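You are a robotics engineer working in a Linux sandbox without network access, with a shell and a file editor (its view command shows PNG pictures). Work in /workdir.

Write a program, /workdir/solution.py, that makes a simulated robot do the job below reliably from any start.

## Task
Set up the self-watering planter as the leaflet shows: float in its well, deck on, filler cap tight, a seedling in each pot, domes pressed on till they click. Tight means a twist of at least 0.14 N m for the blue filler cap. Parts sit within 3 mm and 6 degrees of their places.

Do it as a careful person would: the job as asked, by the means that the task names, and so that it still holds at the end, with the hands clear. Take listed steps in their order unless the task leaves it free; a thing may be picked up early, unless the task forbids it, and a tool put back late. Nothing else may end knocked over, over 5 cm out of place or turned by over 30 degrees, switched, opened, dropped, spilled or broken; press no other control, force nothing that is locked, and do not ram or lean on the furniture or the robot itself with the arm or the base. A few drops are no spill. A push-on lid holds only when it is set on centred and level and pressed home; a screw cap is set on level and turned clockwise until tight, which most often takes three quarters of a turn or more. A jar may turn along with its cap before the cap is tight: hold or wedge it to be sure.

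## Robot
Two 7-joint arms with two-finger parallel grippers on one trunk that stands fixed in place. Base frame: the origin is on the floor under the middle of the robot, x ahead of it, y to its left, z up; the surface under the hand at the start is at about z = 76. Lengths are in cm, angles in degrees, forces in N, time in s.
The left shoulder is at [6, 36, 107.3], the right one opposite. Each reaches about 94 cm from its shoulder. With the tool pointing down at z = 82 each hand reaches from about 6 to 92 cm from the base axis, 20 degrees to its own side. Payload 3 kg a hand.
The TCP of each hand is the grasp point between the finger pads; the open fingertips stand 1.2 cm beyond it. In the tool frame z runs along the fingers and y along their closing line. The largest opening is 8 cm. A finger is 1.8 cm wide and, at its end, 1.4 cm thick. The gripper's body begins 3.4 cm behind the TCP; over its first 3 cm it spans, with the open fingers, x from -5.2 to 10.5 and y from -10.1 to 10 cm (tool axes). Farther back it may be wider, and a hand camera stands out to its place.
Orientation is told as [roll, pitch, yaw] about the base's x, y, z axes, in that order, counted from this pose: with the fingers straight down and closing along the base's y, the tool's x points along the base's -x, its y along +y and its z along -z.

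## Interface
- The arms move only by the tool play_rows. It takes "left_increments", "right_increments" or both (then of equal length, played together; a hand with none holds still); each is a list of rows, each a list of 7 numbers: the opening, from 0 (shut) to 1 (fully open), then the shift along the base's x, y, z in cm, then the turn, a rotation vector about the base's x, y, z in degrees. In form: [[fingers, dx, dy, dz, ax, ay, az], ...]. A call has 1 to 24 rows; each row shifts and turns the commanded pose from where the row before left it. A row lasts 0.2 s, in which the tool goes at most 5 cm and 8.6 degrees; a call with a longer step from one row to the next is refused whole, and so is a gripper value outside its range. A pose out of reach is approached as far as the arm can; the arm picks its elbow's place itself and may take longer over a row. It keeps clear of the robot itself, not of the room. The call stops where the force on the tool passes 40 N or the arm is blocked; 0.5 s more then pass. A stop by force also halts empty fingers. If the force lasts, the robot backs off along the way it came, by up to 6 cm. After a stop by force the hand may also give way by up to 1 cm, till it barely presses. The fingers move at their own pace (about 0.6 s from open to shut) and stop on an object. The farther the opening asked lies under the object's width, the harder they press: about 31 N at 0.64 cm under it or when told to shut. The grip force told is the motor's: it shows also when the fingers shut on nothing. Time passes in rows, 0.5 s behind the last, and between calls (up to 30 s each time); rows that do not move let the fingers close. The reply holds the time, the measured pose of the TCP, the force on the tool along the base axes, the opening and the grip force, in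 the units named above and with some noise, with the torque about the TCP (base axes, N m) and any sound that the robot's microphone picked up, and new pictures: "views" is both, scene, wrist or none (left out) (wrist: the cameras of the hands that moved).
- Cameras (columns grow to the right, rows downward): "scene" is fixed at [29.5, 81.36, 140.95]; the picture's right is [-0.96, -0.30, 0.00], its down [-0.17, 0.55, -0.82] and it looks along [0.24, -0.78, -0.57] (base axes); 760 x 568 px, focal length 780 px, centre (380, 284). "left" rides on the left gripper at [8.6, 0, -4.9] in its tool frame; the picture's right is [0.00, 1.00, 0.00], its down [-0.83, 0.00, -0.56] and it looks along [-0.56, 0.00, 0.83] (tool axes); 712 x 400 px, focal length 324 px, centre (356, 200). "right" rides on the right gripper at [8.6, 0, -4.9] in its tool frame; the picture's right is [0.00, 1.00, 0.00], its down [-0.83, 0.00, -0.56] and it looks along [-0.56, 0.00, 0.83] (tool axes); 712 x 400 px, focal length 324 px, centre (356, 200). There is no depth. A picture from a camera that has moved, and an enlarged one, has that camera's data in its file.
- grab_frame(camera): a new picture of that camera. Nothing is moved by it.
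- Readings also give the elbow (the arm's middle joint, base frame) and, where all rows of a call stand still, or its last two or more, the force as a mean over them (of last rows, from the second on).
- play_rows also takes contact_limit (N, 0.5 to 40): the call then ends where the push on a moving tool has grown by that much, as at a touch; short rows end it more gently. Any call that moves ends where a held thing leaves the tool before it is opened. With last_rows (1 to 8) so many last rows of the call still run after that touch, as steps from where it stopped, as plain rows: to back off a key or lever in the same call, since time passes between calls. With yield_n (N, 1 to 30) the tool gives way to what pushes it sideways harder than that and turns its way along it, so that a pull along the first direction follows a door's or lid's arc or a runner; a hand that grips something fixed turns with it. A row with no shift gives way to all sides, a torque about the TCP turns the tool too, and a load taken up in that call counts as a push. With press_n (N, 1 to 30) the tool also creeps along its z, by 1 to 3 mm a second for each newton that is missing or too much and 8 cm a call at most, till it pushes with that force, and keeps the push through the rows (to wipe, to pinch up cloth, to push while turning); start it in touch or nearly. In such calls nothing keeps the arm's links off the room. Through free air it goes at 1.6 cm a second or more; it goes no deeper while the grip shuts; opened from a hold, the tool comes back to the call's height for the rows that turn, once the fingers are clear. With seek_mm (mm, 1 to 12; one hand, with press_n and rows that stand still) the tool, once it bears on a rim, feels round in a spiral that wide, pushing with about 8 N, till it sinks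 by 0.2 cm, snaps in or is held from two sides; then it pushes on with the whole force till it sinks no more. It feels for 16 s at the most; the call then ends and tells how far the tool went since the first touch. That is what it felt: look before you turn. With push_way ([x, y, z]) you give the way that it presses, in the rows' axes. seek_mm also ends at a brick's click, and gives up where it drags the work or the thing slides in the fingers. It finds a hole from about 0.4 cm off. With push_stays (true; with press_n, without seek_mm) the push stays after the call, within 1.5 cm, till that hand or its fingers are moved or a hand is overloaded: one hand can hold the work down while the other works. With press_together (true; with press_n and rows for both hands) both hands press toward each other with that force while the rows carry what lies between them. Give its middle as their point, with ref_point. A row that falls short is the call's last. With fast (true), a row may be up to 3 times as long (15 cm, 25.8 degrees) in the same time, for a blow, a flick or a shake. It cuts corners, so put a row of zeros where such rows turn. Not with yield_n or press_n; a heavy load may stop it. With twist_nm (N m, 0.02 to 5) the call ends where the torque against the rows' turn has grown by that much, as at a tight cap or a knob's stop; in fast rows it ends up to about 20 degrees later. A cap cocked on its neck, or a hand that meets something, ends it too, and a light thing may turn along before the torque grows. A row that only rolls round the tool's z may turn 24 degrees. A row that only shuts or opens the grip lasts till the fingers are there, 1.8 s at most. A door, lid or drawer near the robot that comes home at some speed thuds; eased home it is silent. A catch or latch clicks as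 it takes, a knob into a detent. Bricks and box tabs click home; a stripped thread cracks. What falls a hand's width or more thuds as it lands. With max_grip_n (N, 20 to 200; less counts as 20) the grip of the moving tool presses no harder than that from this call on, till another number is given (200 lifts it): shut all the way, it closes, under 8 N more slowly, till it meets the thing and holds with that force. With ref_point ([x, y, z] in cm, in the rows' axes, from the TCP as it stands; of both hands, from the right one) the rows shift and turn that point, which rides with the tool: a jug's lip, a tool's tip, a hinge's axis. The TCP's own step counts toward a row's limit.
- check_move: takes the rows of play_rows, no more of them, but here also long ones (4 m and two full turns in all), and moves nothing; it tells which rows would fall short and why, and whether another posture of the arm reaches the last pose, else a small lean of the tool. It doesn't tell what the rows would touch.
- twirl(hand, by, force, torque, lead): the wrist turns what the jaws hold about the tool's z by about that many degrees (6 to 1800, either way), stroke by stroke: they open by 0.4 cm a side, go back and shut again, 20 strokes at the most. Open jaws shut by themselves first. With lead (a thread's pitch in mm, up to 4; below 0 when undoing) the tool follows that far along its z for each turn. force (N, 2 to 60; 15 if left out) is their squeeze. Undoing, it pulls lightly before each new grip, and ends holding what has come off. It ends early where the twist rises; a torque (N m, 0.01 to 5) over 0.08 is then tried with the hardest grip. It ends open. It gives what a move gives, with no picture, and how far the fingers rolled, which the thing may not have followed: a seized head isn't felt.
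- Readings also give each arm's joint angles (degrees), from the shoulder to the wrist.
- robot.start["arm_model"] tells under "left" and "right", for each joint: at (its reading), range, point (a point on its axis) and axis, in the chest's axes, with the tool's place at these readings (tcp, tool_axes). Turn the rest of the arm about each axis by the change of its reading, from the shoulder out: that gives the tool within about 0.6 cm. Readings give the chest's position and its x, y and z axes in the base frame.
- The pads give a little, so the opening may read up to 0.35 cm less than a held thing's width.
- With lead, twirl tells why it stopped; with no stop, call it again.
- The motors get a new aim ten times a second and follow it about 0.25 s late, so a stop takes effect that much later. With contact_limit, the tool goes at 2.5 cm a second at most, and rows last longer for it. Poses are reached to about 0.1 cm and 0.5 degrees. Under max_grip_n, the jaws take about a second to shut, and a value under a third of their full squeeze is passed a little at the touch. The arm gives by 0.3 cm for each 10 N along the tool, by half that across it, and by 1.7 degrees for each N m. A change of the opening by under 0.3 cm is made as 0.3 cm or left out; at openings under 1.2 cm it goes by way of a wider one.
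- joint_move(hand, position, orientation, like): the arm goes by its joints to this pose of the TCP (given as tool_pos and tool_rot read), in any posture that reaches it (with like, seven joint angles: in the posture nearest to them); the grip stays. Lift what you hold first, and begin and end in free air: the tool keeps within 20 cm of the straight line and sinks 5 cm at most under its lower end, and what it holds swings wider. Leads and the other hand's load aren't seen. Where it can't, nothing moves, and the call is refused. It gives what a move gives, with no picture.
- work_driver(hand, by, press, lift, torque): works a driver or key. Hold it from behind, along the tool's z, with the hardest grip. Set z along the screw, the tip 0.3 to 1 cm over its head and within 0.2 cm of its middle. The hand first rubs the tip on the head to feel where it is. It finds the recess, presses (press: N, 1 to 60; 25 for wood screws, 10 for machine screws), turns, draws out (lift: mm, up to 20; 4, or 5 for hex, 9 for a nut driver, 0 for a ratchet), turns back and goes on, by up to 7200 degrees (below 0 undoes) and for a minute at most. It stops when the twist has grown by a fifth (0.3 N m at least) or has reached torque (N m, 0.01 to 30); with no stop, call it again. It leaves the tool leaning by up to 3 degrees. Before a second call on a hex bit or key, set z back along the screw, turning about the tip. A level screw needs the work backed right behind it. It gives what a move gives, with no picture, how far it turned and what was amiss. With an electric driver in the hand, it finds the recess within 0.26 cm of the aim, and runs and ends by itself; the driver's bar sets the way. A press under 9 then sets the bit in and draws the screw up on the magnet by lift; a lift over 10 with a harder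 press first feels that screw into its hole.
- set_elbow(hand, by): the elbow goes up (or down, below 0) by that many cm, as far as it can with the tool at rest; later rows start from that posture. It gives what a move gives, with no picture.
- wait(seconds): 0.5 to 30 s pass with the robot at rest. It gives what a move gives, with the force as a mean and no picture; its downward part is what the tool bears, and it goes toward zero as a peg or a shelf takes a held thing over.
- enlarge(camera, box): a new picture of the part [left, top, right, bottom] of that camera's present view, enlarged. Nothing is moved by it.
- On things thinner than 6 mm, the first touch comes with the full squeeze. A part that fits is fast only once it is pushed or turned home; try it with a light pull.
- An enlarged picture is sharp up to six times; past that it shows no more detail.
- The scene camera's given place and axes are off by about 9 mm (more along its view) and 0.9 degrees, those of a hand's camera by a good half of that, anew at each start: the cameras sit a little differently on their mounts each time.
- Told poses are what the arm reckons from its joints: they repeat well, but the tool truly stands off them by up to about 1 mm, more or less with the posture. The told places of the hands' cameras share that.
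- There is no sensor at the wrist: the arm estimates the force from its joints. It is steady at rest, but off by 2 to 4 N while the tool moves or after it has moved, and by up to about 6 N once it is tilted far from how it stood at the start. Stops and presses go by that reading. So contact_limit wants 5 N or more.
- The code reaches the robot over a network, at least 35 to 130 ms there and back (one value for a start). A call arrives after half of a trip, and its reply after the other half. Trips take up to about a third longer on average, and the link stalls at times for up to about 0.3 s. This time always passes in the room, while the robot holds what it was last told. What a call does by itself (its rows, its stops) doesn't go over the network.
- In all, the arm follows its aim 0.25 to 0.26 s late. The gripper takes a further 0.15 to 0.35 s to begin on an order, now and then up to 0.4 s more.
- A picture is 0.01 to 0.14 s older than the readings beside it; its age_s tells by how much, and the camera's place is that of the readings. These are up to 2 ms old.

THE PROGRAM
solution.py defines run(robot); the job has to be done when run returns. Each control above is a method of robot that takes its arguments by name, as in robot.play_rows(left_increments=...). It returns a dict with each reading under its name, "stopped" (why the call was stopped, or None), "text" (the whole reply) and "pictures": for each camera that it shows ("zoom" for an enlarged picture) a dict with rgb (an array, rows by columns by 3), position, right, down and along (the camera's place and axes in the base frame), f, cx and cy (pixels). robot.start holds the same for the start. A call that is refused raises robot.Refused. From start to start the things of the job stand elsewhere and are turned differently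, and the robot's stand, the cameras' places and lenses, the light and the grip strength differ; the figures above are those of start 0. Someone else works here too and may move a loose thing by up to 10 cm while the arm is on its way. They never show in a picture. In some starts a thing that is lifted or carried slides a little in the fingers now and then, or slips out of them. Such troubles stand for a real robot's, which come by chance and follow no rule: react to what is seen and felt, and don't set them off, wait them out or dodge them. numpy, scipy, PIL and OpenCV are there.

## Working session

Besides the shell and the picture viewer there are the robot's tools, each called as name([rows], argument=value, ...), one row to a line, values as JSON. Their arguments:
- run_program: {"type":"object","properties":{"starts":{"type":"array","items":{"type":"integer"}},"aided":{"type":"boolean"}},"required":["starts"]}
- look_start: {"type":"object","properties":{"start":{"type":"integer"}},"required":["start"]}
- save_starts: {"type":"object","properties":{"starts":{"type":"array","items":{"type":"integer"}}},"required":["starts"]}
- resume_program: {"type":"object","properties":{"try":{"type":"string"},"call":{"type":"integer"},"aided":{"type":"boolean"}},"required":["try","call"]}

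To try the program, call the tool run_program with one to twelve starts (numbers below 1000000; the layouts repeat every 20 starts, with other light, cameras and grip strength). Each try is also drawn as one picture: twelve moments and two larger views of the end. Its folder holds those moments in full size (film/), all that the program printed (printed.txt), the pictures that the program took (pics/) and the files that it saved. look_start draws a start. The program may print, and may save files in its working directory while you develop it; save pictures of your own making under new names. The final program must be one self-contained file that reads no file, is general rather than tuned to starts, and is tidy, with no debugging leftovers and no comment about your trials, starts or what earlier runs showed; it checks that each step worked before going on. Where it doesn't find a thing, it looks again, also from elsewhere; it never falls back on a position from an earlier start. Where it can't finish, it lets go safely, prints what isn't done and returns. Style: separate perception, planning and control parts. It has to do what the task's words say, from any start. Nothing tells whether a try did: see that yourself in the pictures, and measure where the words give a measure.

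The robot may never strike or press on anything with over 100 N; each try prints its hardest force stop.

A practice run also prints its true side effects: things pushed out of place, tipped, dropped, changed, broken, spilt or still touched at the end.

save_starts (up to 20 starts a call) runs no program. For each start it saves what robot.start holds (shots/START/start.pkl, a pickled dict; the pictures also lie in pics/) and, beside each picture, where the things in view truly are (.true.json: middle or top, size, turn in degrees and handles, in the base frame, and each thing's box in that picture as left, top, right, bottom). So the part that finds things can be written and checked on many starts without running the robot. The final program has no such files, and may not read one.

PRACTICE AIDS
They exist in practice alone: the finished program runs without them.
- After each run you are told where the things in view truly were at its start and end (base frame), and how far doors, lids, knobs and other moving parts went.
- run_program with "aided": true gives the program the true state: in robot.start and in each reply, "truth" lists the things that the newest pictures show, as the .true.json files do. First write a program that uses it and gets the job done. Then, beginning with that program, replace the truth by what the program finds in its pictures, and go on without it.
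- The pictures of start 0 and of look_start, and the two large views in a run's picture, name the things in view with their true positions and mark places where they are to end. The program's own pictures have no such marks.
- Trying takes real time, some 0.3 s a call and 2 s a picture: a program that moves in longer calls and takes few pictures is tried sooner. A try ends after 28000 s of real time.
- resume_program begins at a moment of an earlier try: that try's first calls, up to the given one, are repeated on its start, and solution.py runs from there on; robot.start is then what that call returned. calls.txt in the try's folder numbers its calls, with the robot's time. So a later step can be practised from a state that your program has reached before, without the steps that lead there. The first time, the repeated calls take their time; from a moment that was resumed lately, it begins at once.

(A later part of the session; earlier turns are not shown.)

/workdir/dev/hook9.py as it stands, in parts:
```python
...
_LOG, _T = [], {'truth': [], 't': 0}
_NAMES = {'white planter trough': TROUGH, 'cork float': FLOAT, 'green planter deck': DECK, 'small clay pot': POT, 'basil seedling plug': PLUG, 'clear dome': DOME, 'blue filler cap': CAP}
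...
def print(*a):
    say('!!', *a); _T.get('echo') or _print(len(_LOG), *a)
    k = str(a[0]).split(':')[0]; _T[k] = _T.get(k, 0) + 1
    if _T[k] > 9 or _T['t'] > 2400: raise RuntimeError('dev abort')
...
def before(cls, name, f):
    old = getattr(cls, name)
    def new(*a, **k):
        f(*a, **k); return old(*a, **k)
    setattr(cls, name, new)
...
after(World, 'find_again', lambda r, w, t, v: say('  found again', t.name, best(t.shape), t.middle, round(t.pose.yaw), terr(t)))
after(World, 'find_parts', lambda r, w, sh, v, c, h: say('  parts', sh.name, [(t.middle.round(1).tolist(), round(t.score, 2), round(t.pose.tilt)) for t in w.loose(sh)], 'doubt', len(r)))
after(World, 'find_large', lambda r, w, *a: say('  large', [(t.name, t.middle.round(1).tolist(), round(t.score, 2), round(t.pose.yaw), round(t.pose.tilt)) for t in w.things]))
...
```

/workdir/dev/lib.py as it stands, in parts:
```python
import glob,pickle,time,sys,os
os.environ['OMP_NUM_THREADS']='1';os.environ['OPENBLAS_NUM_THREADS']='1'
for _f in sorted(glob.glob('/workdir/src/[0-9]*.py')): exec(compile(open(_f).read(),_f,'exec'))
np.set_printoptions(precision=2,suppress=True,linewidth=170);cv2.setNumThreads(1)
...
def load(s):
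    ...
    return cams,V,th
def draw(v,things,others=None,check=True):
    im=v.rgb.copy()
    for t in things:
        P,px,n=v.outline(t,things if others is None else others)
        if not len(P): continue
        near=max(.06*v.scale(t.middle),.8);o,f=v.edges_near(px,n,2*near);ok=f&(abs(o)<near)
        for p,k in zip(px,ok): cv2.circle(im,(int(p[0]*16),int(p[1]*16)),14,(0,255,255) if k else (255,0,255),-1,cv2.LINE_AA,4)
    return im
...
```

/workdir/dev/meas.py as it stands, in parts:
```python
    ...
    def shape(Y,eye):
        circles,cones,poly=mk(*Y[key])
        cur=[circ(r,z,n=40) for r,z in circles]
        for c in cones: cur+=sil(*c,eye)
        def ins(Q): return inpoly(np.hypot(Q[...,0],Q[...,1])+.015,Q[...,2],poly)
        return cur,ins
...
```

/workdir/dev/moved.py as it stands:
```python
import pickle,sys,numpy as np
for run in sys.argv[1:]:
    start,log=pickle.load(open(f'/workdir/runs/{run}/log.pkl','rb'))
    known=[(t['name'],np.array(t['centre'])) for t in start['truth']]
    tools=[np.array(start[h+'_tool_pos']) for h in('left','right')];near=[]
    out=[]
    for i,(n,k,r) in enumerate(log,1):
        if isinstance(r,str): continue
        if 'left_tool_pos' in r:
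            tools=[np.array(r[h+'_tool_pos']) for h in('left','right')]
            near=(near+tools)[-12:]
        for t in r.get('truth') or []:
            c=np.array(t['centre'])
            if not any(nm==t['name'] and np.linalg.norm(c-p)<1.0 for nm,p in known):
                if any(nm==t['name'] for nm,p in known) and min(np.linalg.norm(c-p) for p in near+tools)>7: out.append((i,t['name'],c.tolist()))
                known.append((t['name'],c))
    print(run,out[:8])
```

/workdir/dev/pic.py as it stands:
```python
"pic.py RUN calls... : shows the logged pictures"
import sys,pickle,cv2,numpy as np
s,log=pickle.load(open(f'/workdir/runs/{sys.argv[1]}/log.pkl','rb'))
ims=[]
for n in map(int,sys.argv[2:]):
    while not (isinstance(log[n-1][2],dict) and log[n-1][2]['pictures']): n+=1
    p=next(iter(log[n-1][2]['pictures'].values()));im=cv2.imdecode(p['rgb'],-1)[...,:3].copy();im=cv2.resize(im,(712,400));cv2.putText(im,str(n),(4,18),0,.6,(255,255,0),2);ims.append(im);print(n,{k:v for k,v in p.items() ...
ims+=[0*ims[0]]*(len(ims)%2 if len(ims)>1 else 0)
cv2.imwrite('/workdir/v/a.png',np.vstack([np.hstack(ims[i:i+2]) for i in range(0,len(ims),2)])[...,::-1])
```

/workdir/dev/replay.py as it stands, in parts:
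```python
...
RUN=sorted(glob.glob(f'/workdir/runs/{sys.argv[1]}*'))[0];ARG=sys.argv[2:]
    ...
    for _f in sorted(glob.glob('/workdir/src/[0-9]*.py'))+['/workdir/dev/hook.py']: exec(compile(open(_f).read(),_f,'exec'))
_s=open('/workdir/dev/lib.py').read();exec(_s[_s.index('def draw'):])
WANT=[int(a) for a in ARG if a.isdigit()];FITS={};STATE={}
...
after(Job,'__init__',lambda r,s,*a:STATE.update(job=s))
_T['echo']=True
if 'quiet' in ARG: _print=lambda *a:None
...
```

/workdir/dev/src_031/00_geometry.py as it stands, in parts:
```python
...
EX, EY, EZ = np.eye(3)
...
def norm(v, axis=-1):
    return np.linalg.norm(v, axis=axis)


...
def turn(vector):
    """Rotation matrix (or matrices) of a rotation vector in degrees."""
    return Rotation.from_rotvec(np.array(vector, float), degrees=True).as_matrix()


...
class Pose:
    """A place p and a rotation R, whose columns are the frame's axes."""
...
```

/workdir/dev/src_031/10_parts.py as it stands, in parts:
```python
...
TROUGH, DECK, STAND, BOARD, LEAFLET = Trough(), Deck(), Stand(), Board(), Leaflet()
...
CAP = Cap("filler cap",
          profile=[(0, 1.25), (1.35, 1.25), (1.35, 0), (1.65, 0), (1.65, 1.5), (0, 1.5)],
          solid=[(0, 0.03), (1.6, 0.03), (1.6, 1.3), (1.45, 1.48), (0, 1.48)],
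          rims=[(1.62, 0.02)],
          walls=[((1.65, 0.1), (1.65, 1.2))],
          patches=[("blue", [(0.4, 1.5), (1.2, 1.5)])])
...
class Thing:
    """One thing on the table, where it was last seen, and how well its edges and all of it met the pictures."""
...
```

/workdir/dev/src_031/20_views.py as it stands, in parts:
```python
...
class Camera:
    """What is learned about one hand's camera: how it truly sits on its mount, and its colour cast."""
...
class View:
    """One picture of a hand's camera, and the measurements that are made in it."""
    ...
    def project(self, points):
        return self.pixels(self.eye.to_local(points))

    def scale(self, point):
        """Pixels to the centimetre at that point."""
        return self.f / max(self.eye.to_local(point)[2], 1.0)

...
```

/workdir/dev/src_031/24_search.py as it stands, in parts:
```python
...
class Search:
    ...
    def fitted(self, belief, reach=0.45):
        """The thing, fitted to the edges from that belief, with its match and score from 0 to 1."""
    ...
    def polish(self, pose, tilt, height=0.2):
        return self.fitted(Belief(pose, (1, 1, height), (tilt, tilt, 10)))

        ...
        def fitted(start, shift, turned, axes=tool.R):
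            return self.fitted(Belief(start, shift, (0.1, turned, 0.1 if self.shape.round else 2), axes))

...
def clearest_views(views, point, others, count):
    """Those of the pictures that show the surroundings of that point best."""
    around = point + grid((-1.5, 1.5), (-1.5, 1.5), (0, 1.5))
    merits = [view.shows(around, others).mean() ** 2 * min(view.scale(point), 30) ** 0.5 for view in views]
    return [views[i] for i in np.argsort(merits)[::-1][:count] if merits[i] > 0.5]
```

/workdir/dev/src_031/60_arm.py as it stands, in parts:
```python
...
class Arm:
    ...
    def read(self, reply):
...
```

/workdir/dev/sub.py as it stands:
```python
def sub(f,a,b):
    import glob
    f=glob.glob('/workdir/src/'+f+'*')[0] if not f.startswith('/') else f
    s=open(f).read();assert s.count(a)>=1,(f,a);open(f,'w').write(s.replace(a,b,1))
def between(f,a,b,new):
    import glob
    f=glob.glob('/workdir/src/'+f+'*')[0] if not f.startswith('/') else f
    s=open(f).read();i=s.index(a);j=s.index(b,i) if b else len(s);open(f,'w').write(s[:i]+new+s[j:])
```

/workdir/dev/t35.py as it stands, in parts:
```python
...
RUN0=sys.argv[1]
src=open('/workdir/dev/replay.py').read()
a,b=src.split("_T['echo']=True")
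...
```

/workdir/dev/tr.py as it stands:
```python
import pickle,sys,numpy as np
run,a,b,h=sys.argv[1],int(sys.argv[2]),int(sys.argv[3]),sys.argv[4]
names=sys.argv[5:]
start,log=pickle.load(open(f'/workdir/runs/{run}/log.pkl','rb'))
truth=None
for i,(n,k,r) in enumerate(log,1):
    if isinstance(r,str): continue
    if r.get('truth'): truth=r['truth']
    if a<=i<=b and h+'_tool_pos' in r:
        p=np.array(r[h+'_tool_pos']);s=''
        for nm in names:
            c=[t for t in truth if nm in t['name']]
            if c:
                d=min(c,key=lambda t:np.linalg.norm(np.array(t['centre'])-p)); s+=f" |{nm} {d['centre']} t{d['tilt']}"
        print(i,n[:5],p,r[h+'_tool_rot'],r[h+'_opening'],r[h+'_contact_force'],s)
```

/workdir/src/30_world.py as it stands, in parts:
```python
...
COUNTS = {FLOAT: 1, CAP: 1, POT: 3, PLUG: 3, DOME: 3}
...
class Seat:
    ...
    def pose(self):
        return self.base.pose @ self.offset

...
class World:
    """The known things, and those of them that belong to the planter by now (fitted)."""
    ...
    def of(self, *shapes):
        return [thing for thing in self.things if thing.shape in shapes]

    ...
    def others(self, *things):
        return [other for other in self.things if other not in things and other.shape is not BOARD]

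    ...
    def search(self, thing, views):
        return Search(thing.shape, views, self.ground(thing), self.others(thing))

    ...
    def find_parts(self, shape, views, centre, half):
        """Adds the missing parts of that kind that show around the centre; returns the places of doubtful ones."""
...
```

```bash
cd /workdir && awk '$2>=668' runs/034_start76/trace.txt | grep -v '^  File\|^    [a-z~^]' | cut -c1-230 | head -50; python dev/replay.py 034_start76 own quiet 701 728 741
```

```text
 1132 669   unwound left [-12. -40. -18. 152. -12.  67. -21.]
 1137 673   refit dome 1 s0.79 m0.79 n1 [ 45.49 -19.31  78.28] t0  err[-0.01 -0.01 -0.02] tilt 0.0/0
 1142 676   refit dome 1 s0.77 m0.78 n2 [ 45.48 -19.31  78.3 ] t0  err[-0.02 -0.01 -0.  ] tilt 0.0/0
 1142 676   refit dome 2 s0.83 m0.82 n2 [ 45.48 -19.31  78.29] t0  err[-0.02 -0.01 -0.01] tilt 0.0/0
 1156 685    play_rows {} stopped in row 6 (right hand): the held thing left the tool; the commanded pose is now the measured one [57.56, -8.04, 89.37] [2.2, -1.5, -1.6]
 1158 686 !! To press dome 3 on: the dome slipped out of the fingers.
 1168 695   planter ['0.81', '0.81']  err[ 0.05 -0.02 -0.1 ] tilt 0.6/0 yaw-0.3
 1168 695   seen_in dome False [(0.21, 0.38, [0.03, 0.03, -0.05], 0.3), (0.21, 0.42, [0.02, 0.11, -0.31], 5.0)]
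 1168 695   parts dome [([67.3, 3.3, 89.4], 0.57, 147)] doubt 0
 1168 695 take left dome w4.75 cost 7.2 [67.7  3.3 90.5] y-0 l[ -0. -37.] -> [56.1 33.  78.4] tilt 147>89
 1188 701 !! To press dome 3 on: the dome is no longer as it was seen.
 1200 710   planter ['0.70', '0.69', '0.44', '0.66', '0.63', '0.69', '0.70', '0.70', '0.46', '0.70', '0.70']  err[-0.06 -0.04 -0.09] tilt 0.6/0 yaw-0.4
 1200 710   seen_in dome False [(0.21, 0.36, [-0.0, 0.01, 0.01], 0.5), (0.22, 0.41, [-0.16, -0.06, -0.08], 8.0)]
 1200 710   parts dome [] doubt 4
 1214 713   unwound left [-12. -40. -18. 153. -12.  66. -21.]
 1226 722   planter ['0.80', '0.80']  err[ 0.02 -0.02 -0.1 ] tilt 0.6/0 yaw-0.3
 1226 722   seen_in dome False [(0.28, 0.36, [0.02, -0.0, -0.01], 0.4), (0.23, 0.45, [0.0, -0.07, -0.17], 4.3)]
 1226 722   parts dome [([63.1, 2.0, 85.4], 0.5, 142)] doubt 1
 1226 722 take left dome w4.75 cost 12.3 [63.   2.  85.7] y7 l[ 11. -11.] -> [49.2  6.8 78.4] tilt 142>89
 1244 728 !! To press dome 3 on: the dome is no longer as it was seen.
 1256 737   planter ['0.72']  err[-0.05 -0.02 -0.08] tilt 0.6/0 yaw-0.3
 1256 737   seen_in dome False [(0.31, 0.37, [-0.01, 0.03, -0.03], 0.0), (0.3, 0.41, [0.01, 0.03, -0.2], 4.0)]
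 1256 737   parts dome [([75.1, 13.4, 80.8], 0.52, 43)] doubt 3
 1256 737 take left dome w4.75 cost 6.6 [75.3 13.5 81.2] y-27 l[-14.  17.] -> [66.  -0.1 83.9] tilt 43>1
 1265 741 !! To press dome 3 on: the dome is no longer as it was seen.
 1278 750   planter ['0.69', '0.42', '0.69', '0.57', '0.52', '0.68', '0.68', '0.45', '0.69', '0.63']  err[-0.06 -0.04 -0.1 ] tilt 0.6/0 yaw-0.5
 1278 750   seen_in dome False [(0.42, 0.42, [-0.1, -0.03, 0.04], 0.2), (0.45, 0.45, [-0.18, -0.08, 0.04], 4.5)]
 1278 750   parts dome [([82.6, 12.8, 79.9], 0.47, 72)] doubt 3
 1278 750 !! To press dome 3 on: no dome can be grasped.
 1278 750 Traceback (most recent call last):
<run_path>.Lost: no dome can be grasped
During handling of the above exception, another exception occurred:
RuntimeError: dev abort
```

View /workdir/v/a.png

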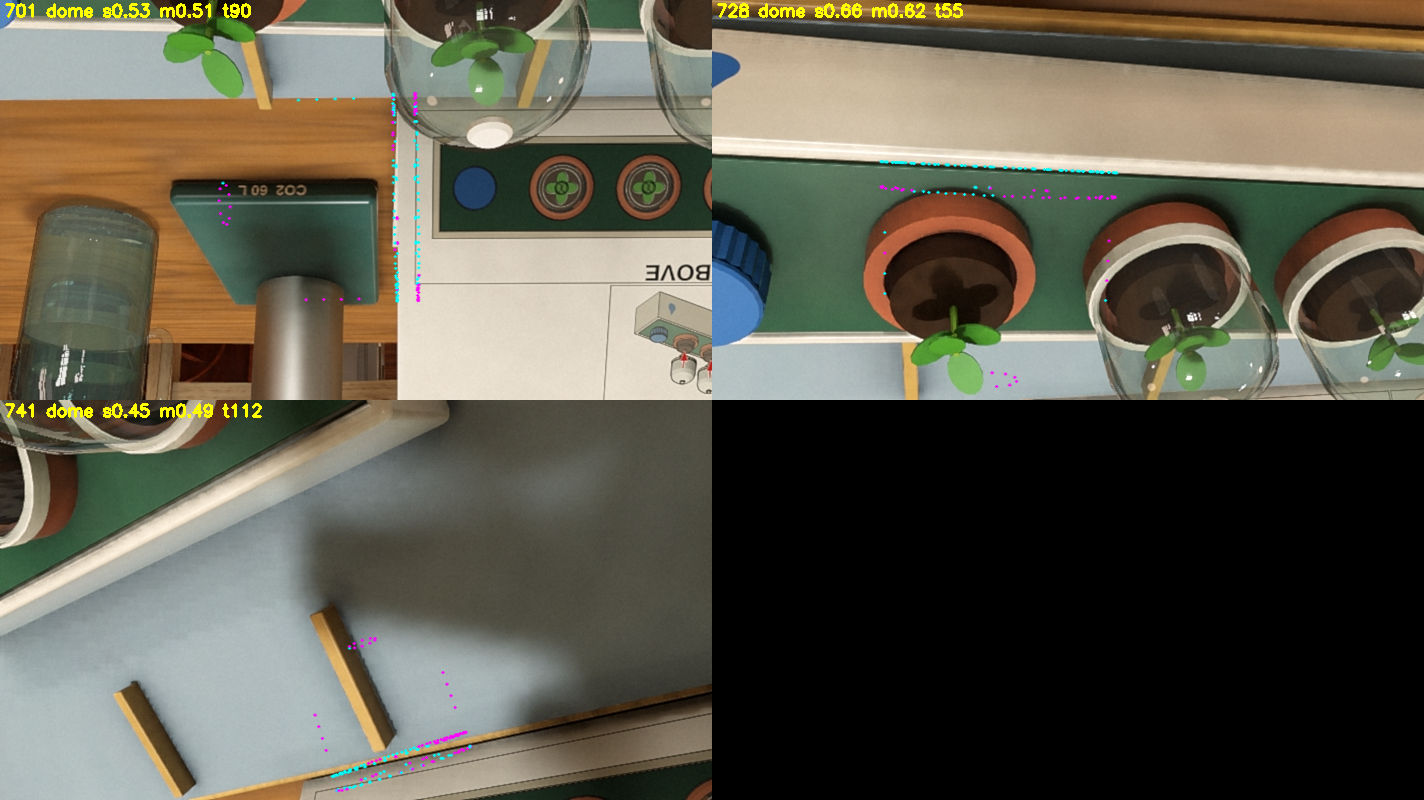

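```bash
cd /workdir && cat > dev/t60.py <<'EOF'
"scores of (re)found parts, and whether a refit then confirmed them"
import glob,re
from collections import defaultdict
R=defaultdict(list);S=defaultdict(list)
for f in sorted(glob.glob('/workdir/runs/0[23]*/trace.txt')):
    if int(f.split('/')[-2][:3])<22: continue
    L=open(f).read().split('\n');known=set();first=None
    for i,l in enumerate(L):
        m=re.search(r' (\d+)   parts (.*?) (\[.*\]) doubt',l)
        if not m: continue
        first=first or m[1]
        c=eval(m[3])
        if m[1]==first: S[m[2]]+=[x[1] for x in c]
        elif c and (m[2],c[-1][1],round(c[-1][0][0]/2),round(c[-1][0][1]/2)) not in known:
            nxt=[x for x in L[i:] if 'refit '+m[2]+' 2' in x or '!!' in x]
            R[m[2]].append((c[-1][1],'' if nxt and 'refit' in nxt[0] else '?'+f.split('/')[-2].replace('start','')))
        known|={(m[2],x[1],round(x[0][0]/2),round(x[0][1]/2)) for x in c}
for k in S: print(k,'survey',sorted(S[k])[:12],len(S[k]),'\n   again',*[f'{a}{b}' for a,b in sorted(R[k])])
EOF
python dev/t60.py; awk '$2>=460 && $2<=560' runs/034_start76/trace.txt | grep -v 'planter\|refit.* 1 ' | cut -c1-200
```

```text
pot survey [0.71, 0.72, 0.73, 0.74, 0.75, 0.75, 0.75, 0.76, 0.76, 0.76, 0.76, 0.76] 201 
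   again 0.65?025_11 0.67 0.68?025_5 0.69 0.7?025_5 0.75 0.75 0.76 0.77 0.78 0.78 0.8 0.81?024_35 0.82 0.82?024_35 0.83 0.83 0.83 0.84 0.85
seedling survey [0.52, 0.54, 0.54, 0.54, 0.54, 0.54, 0.55, 0.55, 0.55, 0.55, 0.55, 0.56] 201 
   again 0.53 0.57 0.6 0.62 0.63 0.67 0.68 0.77
filler cap survey [0.75, 0.75, 0.75, 0.76, 0.76, 0.76, 0.77, 0.78, 0.78, 0.78, 0.78, 0.78] 67 
   again 0.53?031_65 0.54?031_65 0.55 0.55?031_65 0.62?025_3 0.62?033_65 0.71 0.73?025_0 0.77 0.79 0.8 0.85
float survey [0.63, 0.65, 0.65, 0.65, 0.65, 0.65, 0.66, 0.66, 0.66, 0.67, 0.68, 0.68] 67 
   again 0.62 0.65 0.65?025_5
dome survey [0.67, 0.67, 0.68, 0.69, 0.7, 0.71, 0.71, 0.71, 0.72, 0.73, 0.74, 0.74] 201 
   again 0.47?034_76 0.5?034_76 0.52?034_76 0.57?034_76 0.6 0.65 0.69 0.76 0.79 0.84 0.86 0.86 0.87?025_8 0.87?025_8
  782 462    play_rows {} stopped in row 7 (right hand): the held thing left the tool; the commanded pose is now the measured one [54.74, 24.03, 81.49] [-1.3, -0.6, -2.8]
  783 463 !! To put seedling 3 in: the seedling slipped out of the fingers.
  805 475   seen_in seedling False [(0.08, 0.14, [-0.05, 0.02, 0.01], 0.1), (0.14, 0.31, [-0.48, -0.37, -0.15], 6.8)]
  805 475   parts seedling [([55.2, 23.8, 77.6], 0.6, 83)] doubt 1
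  805 475 take right seedling w3.3 cost 11.9 [53.5 23.8 77.9] y181 l[  1. -53.] -> [53.7 15.  76. ] tilt 83>0
  830 485   refit seedling 2 s0.68 m0.80 n2 [55.31 23.8  77.61] t84  err[ 0.11 -0.    0.01] tilt 83.7/84
  849 496   held seedling m0.66 slid [-0.1  -0.02 -0.12] [ 0.04  0.01 -0.02]  err[-0.03 -0.04  0.15] tilt 0.4/1
  855 500   lowered left 0.14 off [ 0.06 -0.01  0.14] F [ 1.6  0.1 -0.8] op 3.15 dq 5
  859 503 take left seedling w3.3 cost 2.7 [53.7 15.  81. ] y-0 l[ 0. -0.] -> [66.  -0.1 80.2] tilt 0>0
  877 513   refit seedling 2 s0.76 m0.77 n1 [53.76 15.04 79.19] t0  err[ 0.06  0.04 -0.11] tilt 0.0/0
  890 523   held seedling m0.74 slid [-0.02  0.02 -0.02] [ 0.01 -0.05 -0.  ]  err[ 0.02 -0.01 -0.08] tilt 0.1/0
  890 524   base pot ['0.78'] [65.97 -0.14 81.79]  err[-0.03  0.06 -0.11] tilt 0.4/0
  901 529   lowered left -0.04 off [-0.03  0.03 -0.04] F [-1.6 -0.1  3. ] op 3.18 dq 8
  905 532   seen_in seedling False [(0.47, 0.45, [0.01, -0.07, -0.02], 0.1), (0.6, 0.62, [0.03, -0.38, 0.53], 5.5)]
  905 532 !! To put seedling 3 in: the seedling does not sit as it should.
  924 544   seen_in seedling True [(0.65, 0.71, [0.02, -0.1, -0.01], 0.1), (0.63, 0.69, [0.05, -0.25, 0.0], 1.4)]
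  924 544 == press dome 1 on
  924 544 take right dome w4.75 cost 2.8 [ 78.1 -17.6  79.7] y15 l[  3. -10.] -> [66.6 12.6 83.9] tilt 0>1
  936 551   refit dome 2 s0.81 m0.81 n2 [ 78.14 -17.57  79.38] t0  err[ 0.04  0.03 -0.02] tilt 0.0/0
```

```bash
cd /workdir && awk '($2>=112 && $2<=165) || ($2>=250 && $2<=325) || ($2>=538 && $2<=566)' runs/034_start84/trace.txt | grep -v 'refit.* 1 ' | cut -c1-190;  python dev/moved.py 034_start{76,77,78,81,84,85,92,93}
```

```text
  164 116    play_rows {} stopped in row 7 (left hand): the held thing left the tool; the commanded pose is now the measured one [49.28, 0.74, 86.01] [-1.1, -0.7, 1.6]
  166 117 !! To stand the trough firmly: the trough slipped out of the fingers.
  185 132   found again trough  [52.08  0.72 80.11] 90  err[0.08 0.02 0.11] tilt 0.7/0 yaw-0.4
  185 132 take left trough w0.95 cost 1.8 [48.9  0.7 82.5] y-90 l[-0.  1.] -> [55.   0.7 77.1] tilt 1>0
  200 140   refit trough 2 s0.75 m0.84 n3 [52.09  0.78 80.09] t1  err[0.09 0.08 0.09] tilt 0.7/0 yaw-0.3
  212 150   held trough m0.54 slid [0.   0.04 0.07] [-0.   -0.    0.18]  err[0.13 0.05 0.  ] tilt 0.2/0 yaw0.3
  218 154   lowered left 0.11 off [-0.03  0.02  0.11] F [ 0.1 -0.1 -5.4] op 0.89 dq 0
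  222 157 == put the float in its well
  222 157 take right float w0.8 cost 7.1 [ 62.7 -29.8  82.6] y90 l[-10.  -0.] -> [55.  11.2 77.9] tilt 0>0
  391 251   refit filler cap 2 s0.70 m0.68 n2 [ 61.82 -21.71  79.16] t95  err[-0.08 -0.01  0.36] tilt 94.8/90
  412 262   held filler cap m0.54 slid [0.05 0.03 0.09] [ 0.   -0.01 -0.  ]  err[ 0.02  0.31 -0.02] tilt 0.4/176
  412 263   planter ['0.81', '0.81', '0.81']  err[0.12 0.02 0.06] tilt 0.1/0 yaw-0.2
  412 263   base deck ['0.78'] [55.02  0.76 83.52]  err[0.12 0.06 0.12] tilt 0.1/0 yaw-0.2
  418 267    play_rows {'contact_limit': 6.0} stopped in row 8 (left hand): the force on the tool changed by as much as was asked [55.01, 11.44, 85.94] [-0.2, 0.0, 0.3]
  425 270    play_rows {'contact_limit': 10} stopped in row 19 (left hand): the force on the tool changed by as much as was asked [55.03, 11.4, 85.89] [-0.6, 0.9, -1.2]
  443 272    play_rows {'press_n': 8, 'seek_mm': 3, 'push_way': [-0.0005562124667576067, -0.000685733999010729, -0.9999996101982107]} the left tool went since the first touch: [-0.02, 0.29, 
  443 272   lowered left 0.45 off [0.01 0.22 0.45] F [-3.8 -0.8  9.5] op 3.17 dq 1
  446 276   held filler cap m0.57 slid [0.   0.02 0.01] [ 0.    0.05 -0.  ]  err[ 0.11  0.35 -0.03] tilt 0.3/179
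  446 277   planter ['0.77', '0.77']  err[0.17 0.02 0.06] tilt 0.0/0 yaw-0.3
  446 277   base deck ['0.78'] [55.09  0.7  83.52]  err[0.09 0.1  0.12] tilt 0.0/0 yaw-0.3
  453 281    play_rows {'contact_limit': 6.0} stopped in row 10 (left hand): the force on the tool changed by as much as was asked [55.14, 11.37, 85.79] [-0.5, 0.7, 0.0]
  460 284    play_rows {'contact_limit': 10} stopped in row 19 (left hand): the force on the tool changed by as much as was asked [55.12, 11.48, 85.79] [-0.9, 0.4, -0.3]
  479 286    play_rows {'press_n': 8, 'seek_mm': 3, 'push_way': [-0.0007282098327690733, 7.893399940915581e-05, -0.9999997317398953]} the left tool went since the first touch: [0.15, -0.17, 
  479 286   lowered left 0.36 off [ 0.15 -0.13  0.36] F [1.1 2.8 6.5] op 3.17 dq 1
  483 289   planter ['0.60', '0.60', '0.52', '0.60', '0.56', '0.52', '0.60', '0.56', '0.53', '0.60', '0.56']  err[0.19 0.11 0.06] tilt 0.1/0 yaw-0.2
  483 289   seen_in filler cap False [(0.4, 0.33, [-0.01, 0.04, -0.38], 0.0), (0.44, 0.37, [-0.72, -0.27, -0.57], 0.8)]
  483 289 !! To screw the filler cap tight: the filler cap does not sit as it should.
  500 300   planter ['0.80', '0.80']  err[ 0.09 -0.03  0.08] tilt 0.1/0 yaw-0.3
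  500 300   seen_in deck True [(0.76, 0.74, [-0.05, -0.05, -0.02], 0.1), (0.76, 0.75, [-0.08, -0.07, -0.04], 0.1)]
  500 300   seen_in filler cap False [(0.38, 0.31, [0.01, 0.04, -0.37], 0.2), (0.48, 0.4, [-0.3, -0.06, -0.7], 4.5)]
  500 300   parts filler cap [([55.2, 10.7, 85.3], 0.71, 177)] doubt 0
  500 300 take left filler cap w3.3 cost 19.1 [55.2 10.9 85.1] y-80 l[-59.  -7.] -> [42.4 10.  77.6] tilt 177>90
  521 307   refit filler cap 2 s0.53 m0.66 n2 [55.27 10.76 85.27] t179  err[0.07 0.06 0.07] tilt 179.1/180
  539 318   held filler cap m0.57 slid [-0.01  0.03 -0.01] [ 0.   -0.01 -0.  ]  err[ 0.05 -0.04  0.1 ] tilt 90.2/90
  545 322   lowered left 0.07 off [-0.04 -0.01  0.07] F [1.1 1.6 4.6] op 3.21 dq 4
  549 325 take right filler cap w3.3 cost 11.9 [41.1 10.2 78.1] y180 l[ -0. -50.] -> [55.1 11.1 84. ] tilt 90>0
  949 543   held seedling m0.73 slid [-0.02 -0.01 -0.03] [-0.   -0.06  0.  ]  err[0.05 0.02 0.06] tilt 0.4/0
  949 544   planter ['0.77']  err[ 0.09 -0.04  0.08] tilt 0.3/0 yaw-0.6
  949 544   base pot ['0.80'] [55.02 -8.14 81.95]  err[0.02 0.06 0.05] tilt 0.3/0
  960 549   lowered left 0.01 off [-0.04  0.02  0.01] F [-0.4 -0.6  0.8] op 3.12 dq 7
  963 552   planter ['0.75']  err[0.07 0.   0.07] tilt 0.4/0 yaw-0.6
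  963 552   seen_in seedling False [(0.49, 0.47, [0.02, 0.03, -0.01], 0.1), (0.6, 0.62, [0.09, 0.36, 0.5], 5.2)]
  963 552 !! To put seedling 1 in: the seedling does not sit as it should.
  974 561   planter ['0.82']  err[0.09 0.01 0.07] tilt 0.4/0 yaw-0.4
  974 561   seen_in seedling True [(0.58, 0.67, [0.02, 0.08, 0.01], 0.3), (0.56, 0.64, [-0.12, 0.03, 0.03], 2.2)]
  974 561 == put seedling 2 in
  974 561 take left seedling w3.3 cost 2.8 [61.6 24.9 82.2] y-0 l[ 0. -0.] -> [55.1 -1.7 80.4] tilt 0>0
034_start76 [(685, 'clear dome', [50.3, -29.3, 78.4])]
034_start77 [(466, 'clear dome', [72.7, -14.4, 78.3])]
034_start78 []
034_start81 [(190, 'blue filler cap', [51.4, -20.4, 84.6])]
034_start84 []
034_start85 []
034_start92 []
034_start93 []
```

```bash
cd /workdir && awk '($2>=212 && $2<=252)' runs/034_start84/trace.txt | cut -c1-190; grep "parts filler" runs/034_start84/trace.txt | head -1; python dev/tr.py 034_start84 234 246 right "blue filler cap" | cut -c1-170; python dev/replay.py 034_start84 own quiet 231 232 233 234 235 236 237 238 239 240 241 242 243 244 245 246 247 248 251 262
```

```text
  310 212   seen_in deck True [(0.81, 0.83, [-0.0, 0.0, 0.01], 0.4), (0.8, 0.82, [-0.01, 0.01, 0.02], 0.5)]
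  310 212 == screw the filler cap tight
  310 212 take right filler cap w3.3 cost 16.3 [ 72.2 -20.   78.4] y171 l[-14. -39.] -> [ 62.2 -22.6  78.7] tilt 150>90
  326 216   unwound left [-12. -40. -18. 152. -12.  67. -21.]
  336 221   refit filler cap 1 s0.73 m0.69 n1 [ 72.06 -20.03  77.76] t144  err[-0.04  0.07  0.16] tilt 144.5/37
  341 224   refit filler cap 1 s0.75 m0.72 n2 [ 72.11 -20.05  77.67] t143  err[0.01 0.05 0.07] tilt 143.4/37
  341 224   refit filler cap 2 s0.80 m0.76 n1 [ 72.1  -20.05  77.67] t144  err[-0.    0.05  0.07] tilt 144.4/37
  356 234   held filler cap m0.60 slid [ 0.02 -0.03  0.03] [ 0. -0.  0.]  err[ 0.05 -0.02  0.08] tilt 90.1/89
  360 236    play_rows {'contact_limit': 6.0} stopped in row 8 (right hand): the force on the tool changed by as much as was asked [62.21, -22.64, 79.17] [-1.8, -0.2, 0.7]
  362 237   lowered left 0.11 off [ 0.   -0.03  0.11] F [-2.  -0.2  0.7] op 3.23 dq 10
  366 240   refit filler cap 1 s0.70 m0.65 n2 [ 62.01 -21.81  78.89] t85  err[ 0.11 -0.11  0.09] tilt 84.8/90
  366 240 take left filler cap w3.3 cost 17.3 [ 61.7 -21.5  79.2] y-229 l[-19. -16.] -> [54.9 11.1 84. ] tilt 85>0
  375 243   unwound right [-13. -40. -17. 152. -12.  66. -22.]
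  386 248   refit filler cap 1 s0.55 m0.52 n3 [ 61.71 -21.51  78.87] t88  err[-0.19  0.19  0.07] tilt 88.4/90
  391 251   refit filler cap 1 s0.68 m0.65 n2 [ 61.82 -21.77  79.11] t96  err[-0.08 -0.07  0.31] tilt 95.5/90
  391 251   refit filler cap 2 s0.70 m0.68 n2 [ 61.82 -21.71  79.16] t95  err[-0.08 -0.01  0.36] tilt 94.8/90
  113 102   parts filler cap [([72.1, -20.1, 77.6], 0.78, 150)] doubt 0
235 play_ [ 62.19 -22.62  79.76] [-1.4, -20.4, 130.1] 3.23 [-1.7, 0.3, 0.3]  |blue filler cap [61.7, -21.9, 79.3] t89
236 play_ [ 62.21 -22.64  79.17] [-1.4, -20.4, 130.1] 3.23 [-1.8, -0.2, 0.7]  |blue filler cap [61.6, -22.0, 78.7] t90
237 wait [ 62.21 -22.64  79.17] [-1.4, -20.4, 130.1] 3.23 [-2.0, -0.2, 0.7]  |blue filler cap [61.6, -22.0, 78.7] t90
238 play_ [ 62.21 -22.64  79.16] [-1.4, -20.4, 130.1] 4.23 [-1.9, -0.2, 0.6]  |blue filler cap [61.9, -21.7, 78.8] t90
239 play_ [ 63.6  -24.64  85.72] [-1.4, -20.4, 130.1] 4.23 [-0.6, 0.3, -0.7]  |blue filler cap [61.9, -21.7, 78.8] t90
242 play_ [ 34.97 -54.06 108.  ] [0.1, -0.1, -0.1] 4.23 [1.3, 0.1, 0.0]  |blue filler cap [61.9, -21.7, 78.8] t90
243 joint [ 34.94 -54.1  108.04] [0.1, 0.0, -0.2] 4.23 [0.3, 0.6, -0.9]  |blue filler cap [61.9, -21.7, 78.8] t90
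245 play_ [ 34.94 -54.09 108.05] [0.1, -0.1, -0.1] 4.23 [-0.7, 0.0, -1.0]  |blue filler cap [61.9, -21.7, 78.8] t90
246 play_ [ 34.95 -54.1  108.04] [0.1, -0.1, -0.1] 4.23 [-0.5, 0.6, -0.7]  |blue filler cap [61.9, -21.7, 78.8] t90
```

View /workdir/v/a.png

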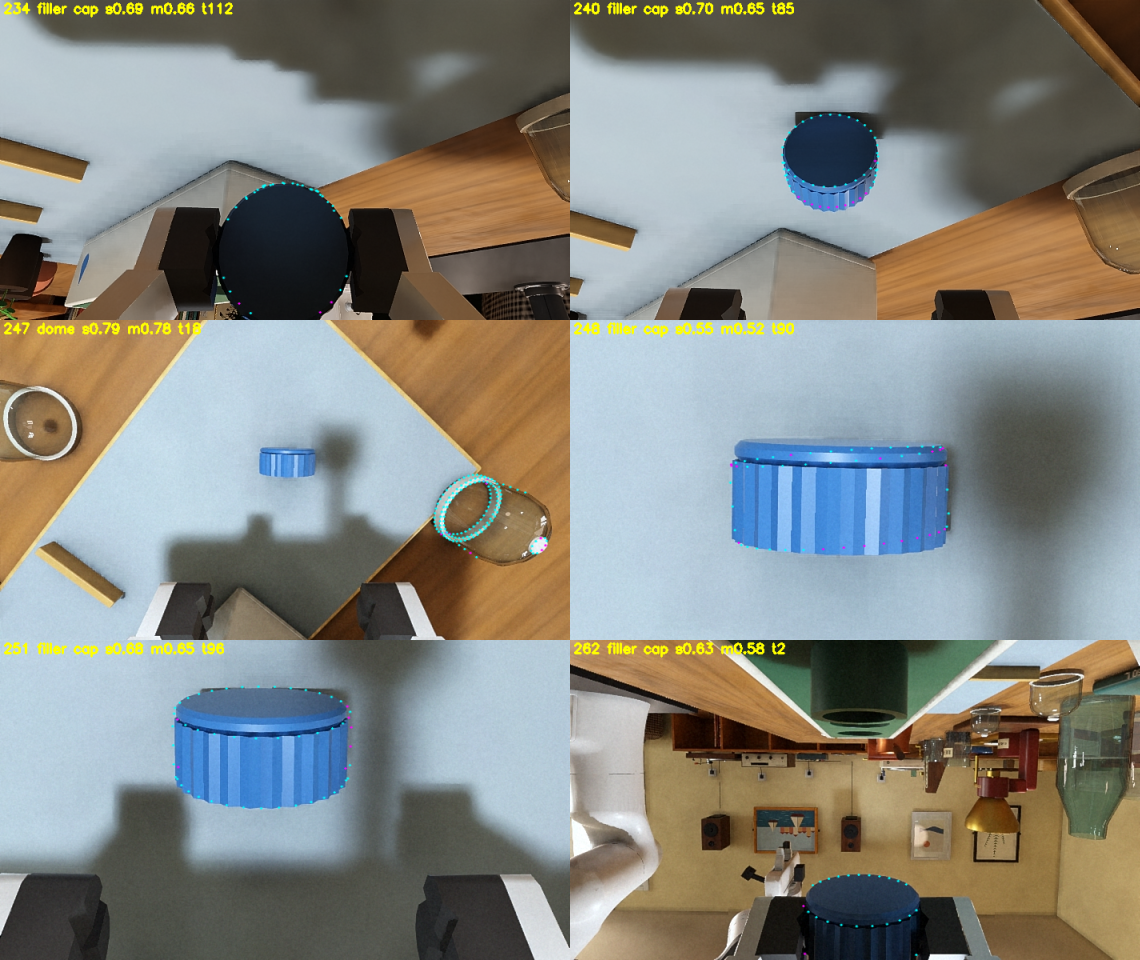

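```bash
cd /workdir && python dev/pic.py 034_start84 304 307 318 325; cat > dev/t61.py <<'EOF'
"t61.py RUN own quiet : dumps every find_parts / refit situation of a run (views, world) for offline work"
import sys,copy
src=open('/workdir/dev/replay.py').read()
a,b=src.split("_T['echo']=True")
exec(a)
CASES=[]
def slim(v):
    v=copy.copy(v);v.maps={};return v
def truth(shape): return [(q['centre'],q['tilt']) for q in _T['truth'] if _NAMES.get(q['name']) is shape]
def snap(w): return [(t.shape.name,t.pose.p,t.pose.R,t in w.fitted) for t in w.things]
def vdump(vs): return [(dict(position=v.told.p,right=v.told.R[:,0],down=v.told.R[:,1],along=v.told.R[:,2],f=v.f,cx=v.centre[0]+.5,cy=v.centre[1]+.5,rgb=cv2.imencode('.png',v.rgb)[1]),v.tool.p,v.tool.R,2*norm(v.fingers[0].pose.p-v.tool.p),v.camera.mount.p,v.camera.mount.R,v.camera.cast) for v in vs]
before(World,'find_parts',lambda w,sh,v,c,h,*a:(sh is CAP or len(v)<9) and CASES.append(('find',len(_LOG),sh.name,snap(w),vdump(v),c,h,truth(sh))))
before(World,'refit',lambda w,t,v:t.shape is CAP and t not in w.fitted and CASES.append(('refit',len(_LOG),t.shape.name,snap(w),vdump(v),w.things.index(t),0,truth(CAP))))
exec("_T['echo']=True"+b)
pickle.dump(CASES,open(f'/workdir/dev/case_{sys.argv[1]}.pkl','wb'));print(sys.argv[1],[c[:3] for c in CASES if c[0]=='find'])
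EOF
cat > dev/caselib.py <<'EOF'
import sys,glob,os,pickle
os.environ['OMP_NUM_THREADS']='1';os.environ['OPENBLAS_NUM_THREADS']='1'
for _f in sorted(glob.glob('/workdir/src/[0-9]*.py')): exec(compile(open(_f).read(),_f,'exec'))
_s=open('/workdir/dev/lib.py').read();exec(_s[_s.index('def draw'):])
np.set_printoptions(precision=2,suppress=True,linewidth=200)
SH={s.name:s for s in (TROUGH,DECK,STAND,BOARD,LEAFLET,*COUNTS)}
def cases(run):
    for kind,n,name,things,vs,c,h,truth in pickle.load(open(f'/workdir/dev/case_{run}.pkl','rb')):
        w=World()
        for nm,p,R,fit in things:
            w.things.append(Thing(SH[nm],Pose(p,R)));w.fitted+=w.things[-1:]*fit
        w.fitted.sort(key=lambda t:t.shape is not TROUGH);w.level=w.fitted[0].pose.p[2]
        views=[]
        for pic,p,R,op,mp,mR,cast in vs:
            cam=Camera();cam.mount,cam.cast=Pose(mp,mR),cast
            views.append(View(cam,{**pic,'rgb':cv2.imdecode(pic['rgb'],-1)},Pose(p,R),op))
        yield kind,n,SH[name],w,views,c,h,truth
EOF
(for r in 034_start84 031_start64 026_start44 031_start70; do python dev/t61.py $r own quiet; done > /tmp/a.txt 2>&1 &) ; for r in 034_start76 034_start77 031_start65 034_start92; do python dev/t61.py $r own quiet; done; sleep 20; cat /tmp/a.txt
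```

```text
304 {'position': array([52.72, 27.07, 84.95]), 'right': array([ 0.9887,  0.1439, -0.0438]), 'down': array([0.0346, 0.0662, 0.9972]), 'along': array([ 0.1464, -0.9874,  0.0605]), 'f': 1290.1, 'cx': 328.5, 'cy': 233.3, 'age_s': 0.039}
307 {'position': array([53.46, 22.56, 82.18]), 'right': array([0.9899, 0.1412, 0.0062]), 'down': array([-0.0138,  0.0531,  0.9985]), 'along': array([ 0.1406, -0.9886,  0.0545]), 'f': 688.6, 'cx': 332.6, 'cy': -15.9, 'age_s': 0.021}
318 {'position': array([36.59,  8.64, 91.52]), 'right': array([-0.0027,  0.9904,  0.138 ]), 'down': array([ 0.9971, -0.0078,  0.0751]), 'along': array([ 0.0754,  0.1378, -0.9876]), 'f': 918.7, 'cx': 361.1, 'cy': -167.8, 'age_s': 0.022}
325 {'position': array([40.14,  7.9 , 92.34]), 'right': array([0.006 , 0.9904, 0.1379]), 'down': array([ 0.9971, -0.0162,  0.0734]), 'along': array([ 0.0748,  0.137 , -0.9878]), 'f': 638.9, 'cx': 337.2, 'cy': 143.1, 'age_s': 0.027}
034_start76 [('find', 102, 'filler cap'), ('find', 343, 'pot'), ('find', 475, 'seedling'), ('find', 695, 'dome'), ('find', 710, 'dome'), ('find', 722, 'dome'), ('find', 737, 'dome'), ('find', 750, 'dome')]
034_start77 [('find', 102, 'filler cap'), ('find', 319, 'pot'), ('find', 476, 'dome')]
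031_start65 [('find', 102, 'filler cap'), ('find', 197, 'filler cap'), ('find', 206, 'filler cap'), ('find', 215, 'filler cap'), ('find', 231, 'filler cap'), ('find', 247, 'filler cap')]
034_start92 [('find', 102, 'filler cap'), ('find', 290, 'pot')]
034_start84 [('find', 102, 'filler cap'), ('find', 300, 'filler cap')]
031_start64 [('find', 102, 'filler cap'), ('find', 427, 'seedling')]
026_start44 [('find', 102, 'filler cap')]
031_start70 [('find', 102, 'filler cap'), ('find', 262, 'pot'), ('find', 423, 'dome')]
```

View /workdir/v/a.png

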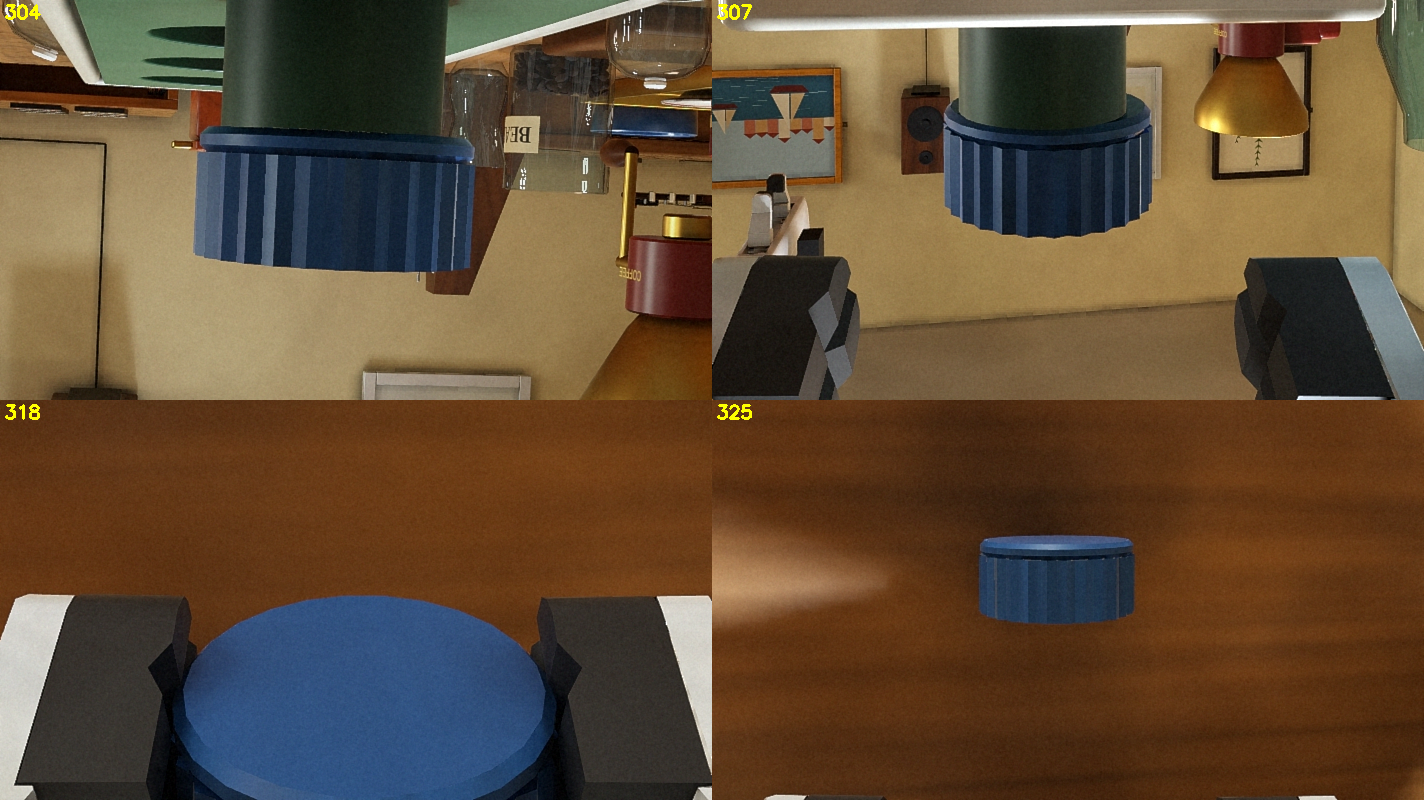

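```bash
cd /workdir && cat > dev/t62.py <<'EOF'
exec(open('/workdir/dev/caselib.py').read())
ims=[]
for run,call,c in (('034_start84',300,[55.2,10.7,85.2]),('034_start84',102,[72.1,-20.1,77.6]),('031_start65',215,[59.9,2.2,83.1]),('031_start65',231,[59.9,2.2,83.1])):
    for kind,n,shape,w,views,_,h,truth in cases(run):
        if kind=='find' and n==call:
            c=np.array(c)
            for v in clearest_views(views,c,w.others(),5):
                p=v.project(c);s=v.scale(c)*2.6
                ims.append(cv2.resize(cv2.getRectSubPix(v.rgb,(int(2*s),int(2*s)),tuple(map(float,p))),(200,200),interpolation=cv2.INTER_CUBIC))
ims+=[0*ims[0]]*(-len(ims)%7)
cv2.imwrite('v/a.png',np.vstack([np.hstack(ims[i:i+7]) for i in range(0,len(ims),7)])[...,::-1])
EOF
python dev/t62.py
```

```text
(no output)
```

View /workdir/v/a.png

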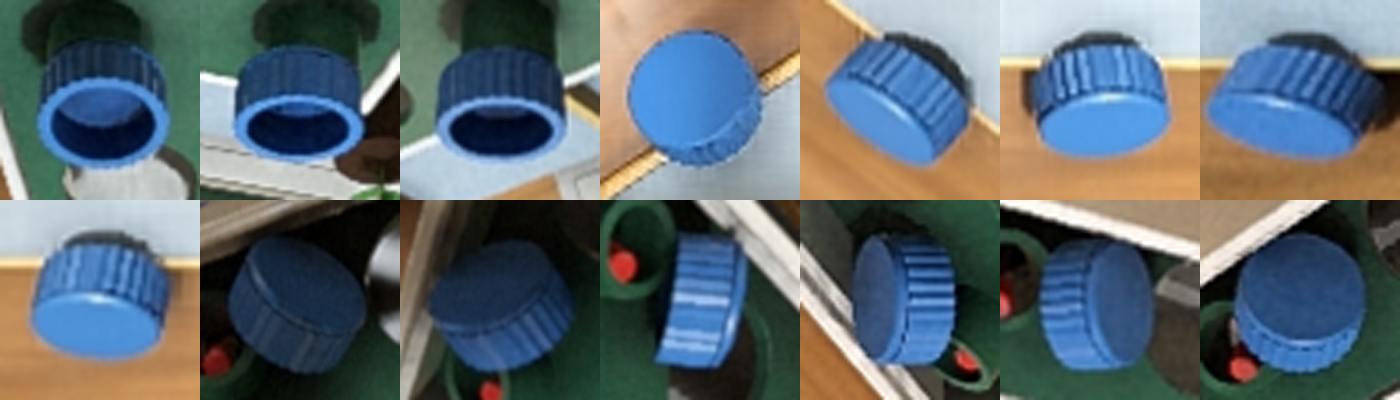

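```bash
cd /workdir && cat > dev/t63.py <<'EOF'
exec(open('/workdir/dev/caselib.py').read())
for f in sorted(glob.glob('/workdir/dev/case_*.pkl')):
    run=f[18:-4];out=[]
    for kind,n,shape,w,views,c,h,truth in cases(run):
        if shape is not CAP: continue
        if kind=='find':
            w.find_parts(shape,views,c,h)
            for t in w.of(CAP):
                s=w.search(t,clearest_views(views,t.middle,w.others(t),5));fl=s.polish(t.pose@Pose(1.5*EZ,turn(180*EX)),12)
                out.append(f'{n}: s{t.score:.2f} t{t.pose.tilt:.0f}/{truth and truth[0][1]} flip {fl.score:.2f};')
        elif len(views)==2:
            t=w.things[c];s=w.search(t,views);a=s.polish(t.pose,5);fl=s.polish(t.pose@Pose(1.5*EZ,turn(180*EX)),5)
            out.append(f'r{n}: s{a.score:.2f} t{a.pose.tilt:.0f}/{truth and truth[0][1]} flip {fl.score:.2f};')
    print(run,*out)
EOF
python dev/t63.py; python - <<'EOF'
exec(open('/workdir/dev/sub.py').read())
sub('10','rims=[(1.62, 0.02)]','rims=[(1.62, 0.02), (1.28, 0.02)]')
EOF
python dev/t63.py
```

```text
026_start44 102: s0.76 t39/37 flip 0.74; r191: s0.69 t37/37 flip 0.65;
031_start64 102: s0.78 t39/37 flip 0.76; r193: s0.72 t36/37 flip 0.66;
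031_start65 102: s0.85 t0/0 flip 0.79; r164: s0.83 t1/0 flip 0.81; 215: s0.53 t7/72 flip 0.49; 231: s0.54 t176/72 flip 0.52; 247: s0.55 t172/72 flip 0.52;
031_start70 102: s0.79 t0/0 flip 0.78; r163: s0.85 t3/0 flip 0.80;
034_start76 102: s0.83 t0/0 flip 0.80; r188: s0.80 t2/0 flip 0.75;
034_start77 102: s0.78 t0/0 flip 0.80; r160: s0.85 t1/0 flip 0.83;
034_start84 102: s0.78 t150/37 flip 0.79; r224: s0.80 t144/37 flip 0.84; r251: s0.69 t95/90 flip 0.71; 300: s0.71 t177/180 flip 0.68; r307: s0.53 t179/180 flip 0.63; r335: s0.71 t90/90 flip 0.75;
034_start92 102: s0.78 t0/0 flip 0.76; r191: s0.82 t1/0 flip 0.80;
026_start44 102: s0.76 t39/37 flip 0.67; r191: s0.71 t37/37 flip 0.65;
031_start64 102: s0.78 t39/37 flip 0.70; r193: s0.74 t37/37 flip 0.66;
031_start65 102: s0.85 t0/0 flip 0.62; r164: s0.83 t1/0 flip 0.64; 215: s0.53 t7/72 flip 0.39; 231: s0.52 t0/72 flip 0.43; 247: s0.55 t0/72 flip 0.48;
031_start70 102: s0.79 t0/0 flip 0.61; r163: s0.85 t3/0 flip 0.72;
034_start76 102: s0.83 t0/0 flip 0.64; r188: s0.80 t2/0 flip 0.69;
034_start77 102: s0.78 t0/0 flip 0.62; r160: s0.85 t1/0 flip 0.66;
034_start84 102: s0.77 t39/37 flip 0.63; r224: s0.63 t145/37 flip 0.84; r251: s0.68 t95/90 flip 0.71; 300: s0.78 t180/180 flip 0.68; r307: s0.55 t179/180 flip 0.63; r335: s0.71 t90/90 flip 0.64;
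034_start92 102: s0.78 t0/0 flip 0.60; r191: s0.82 t1/0 flip 0.65;
```

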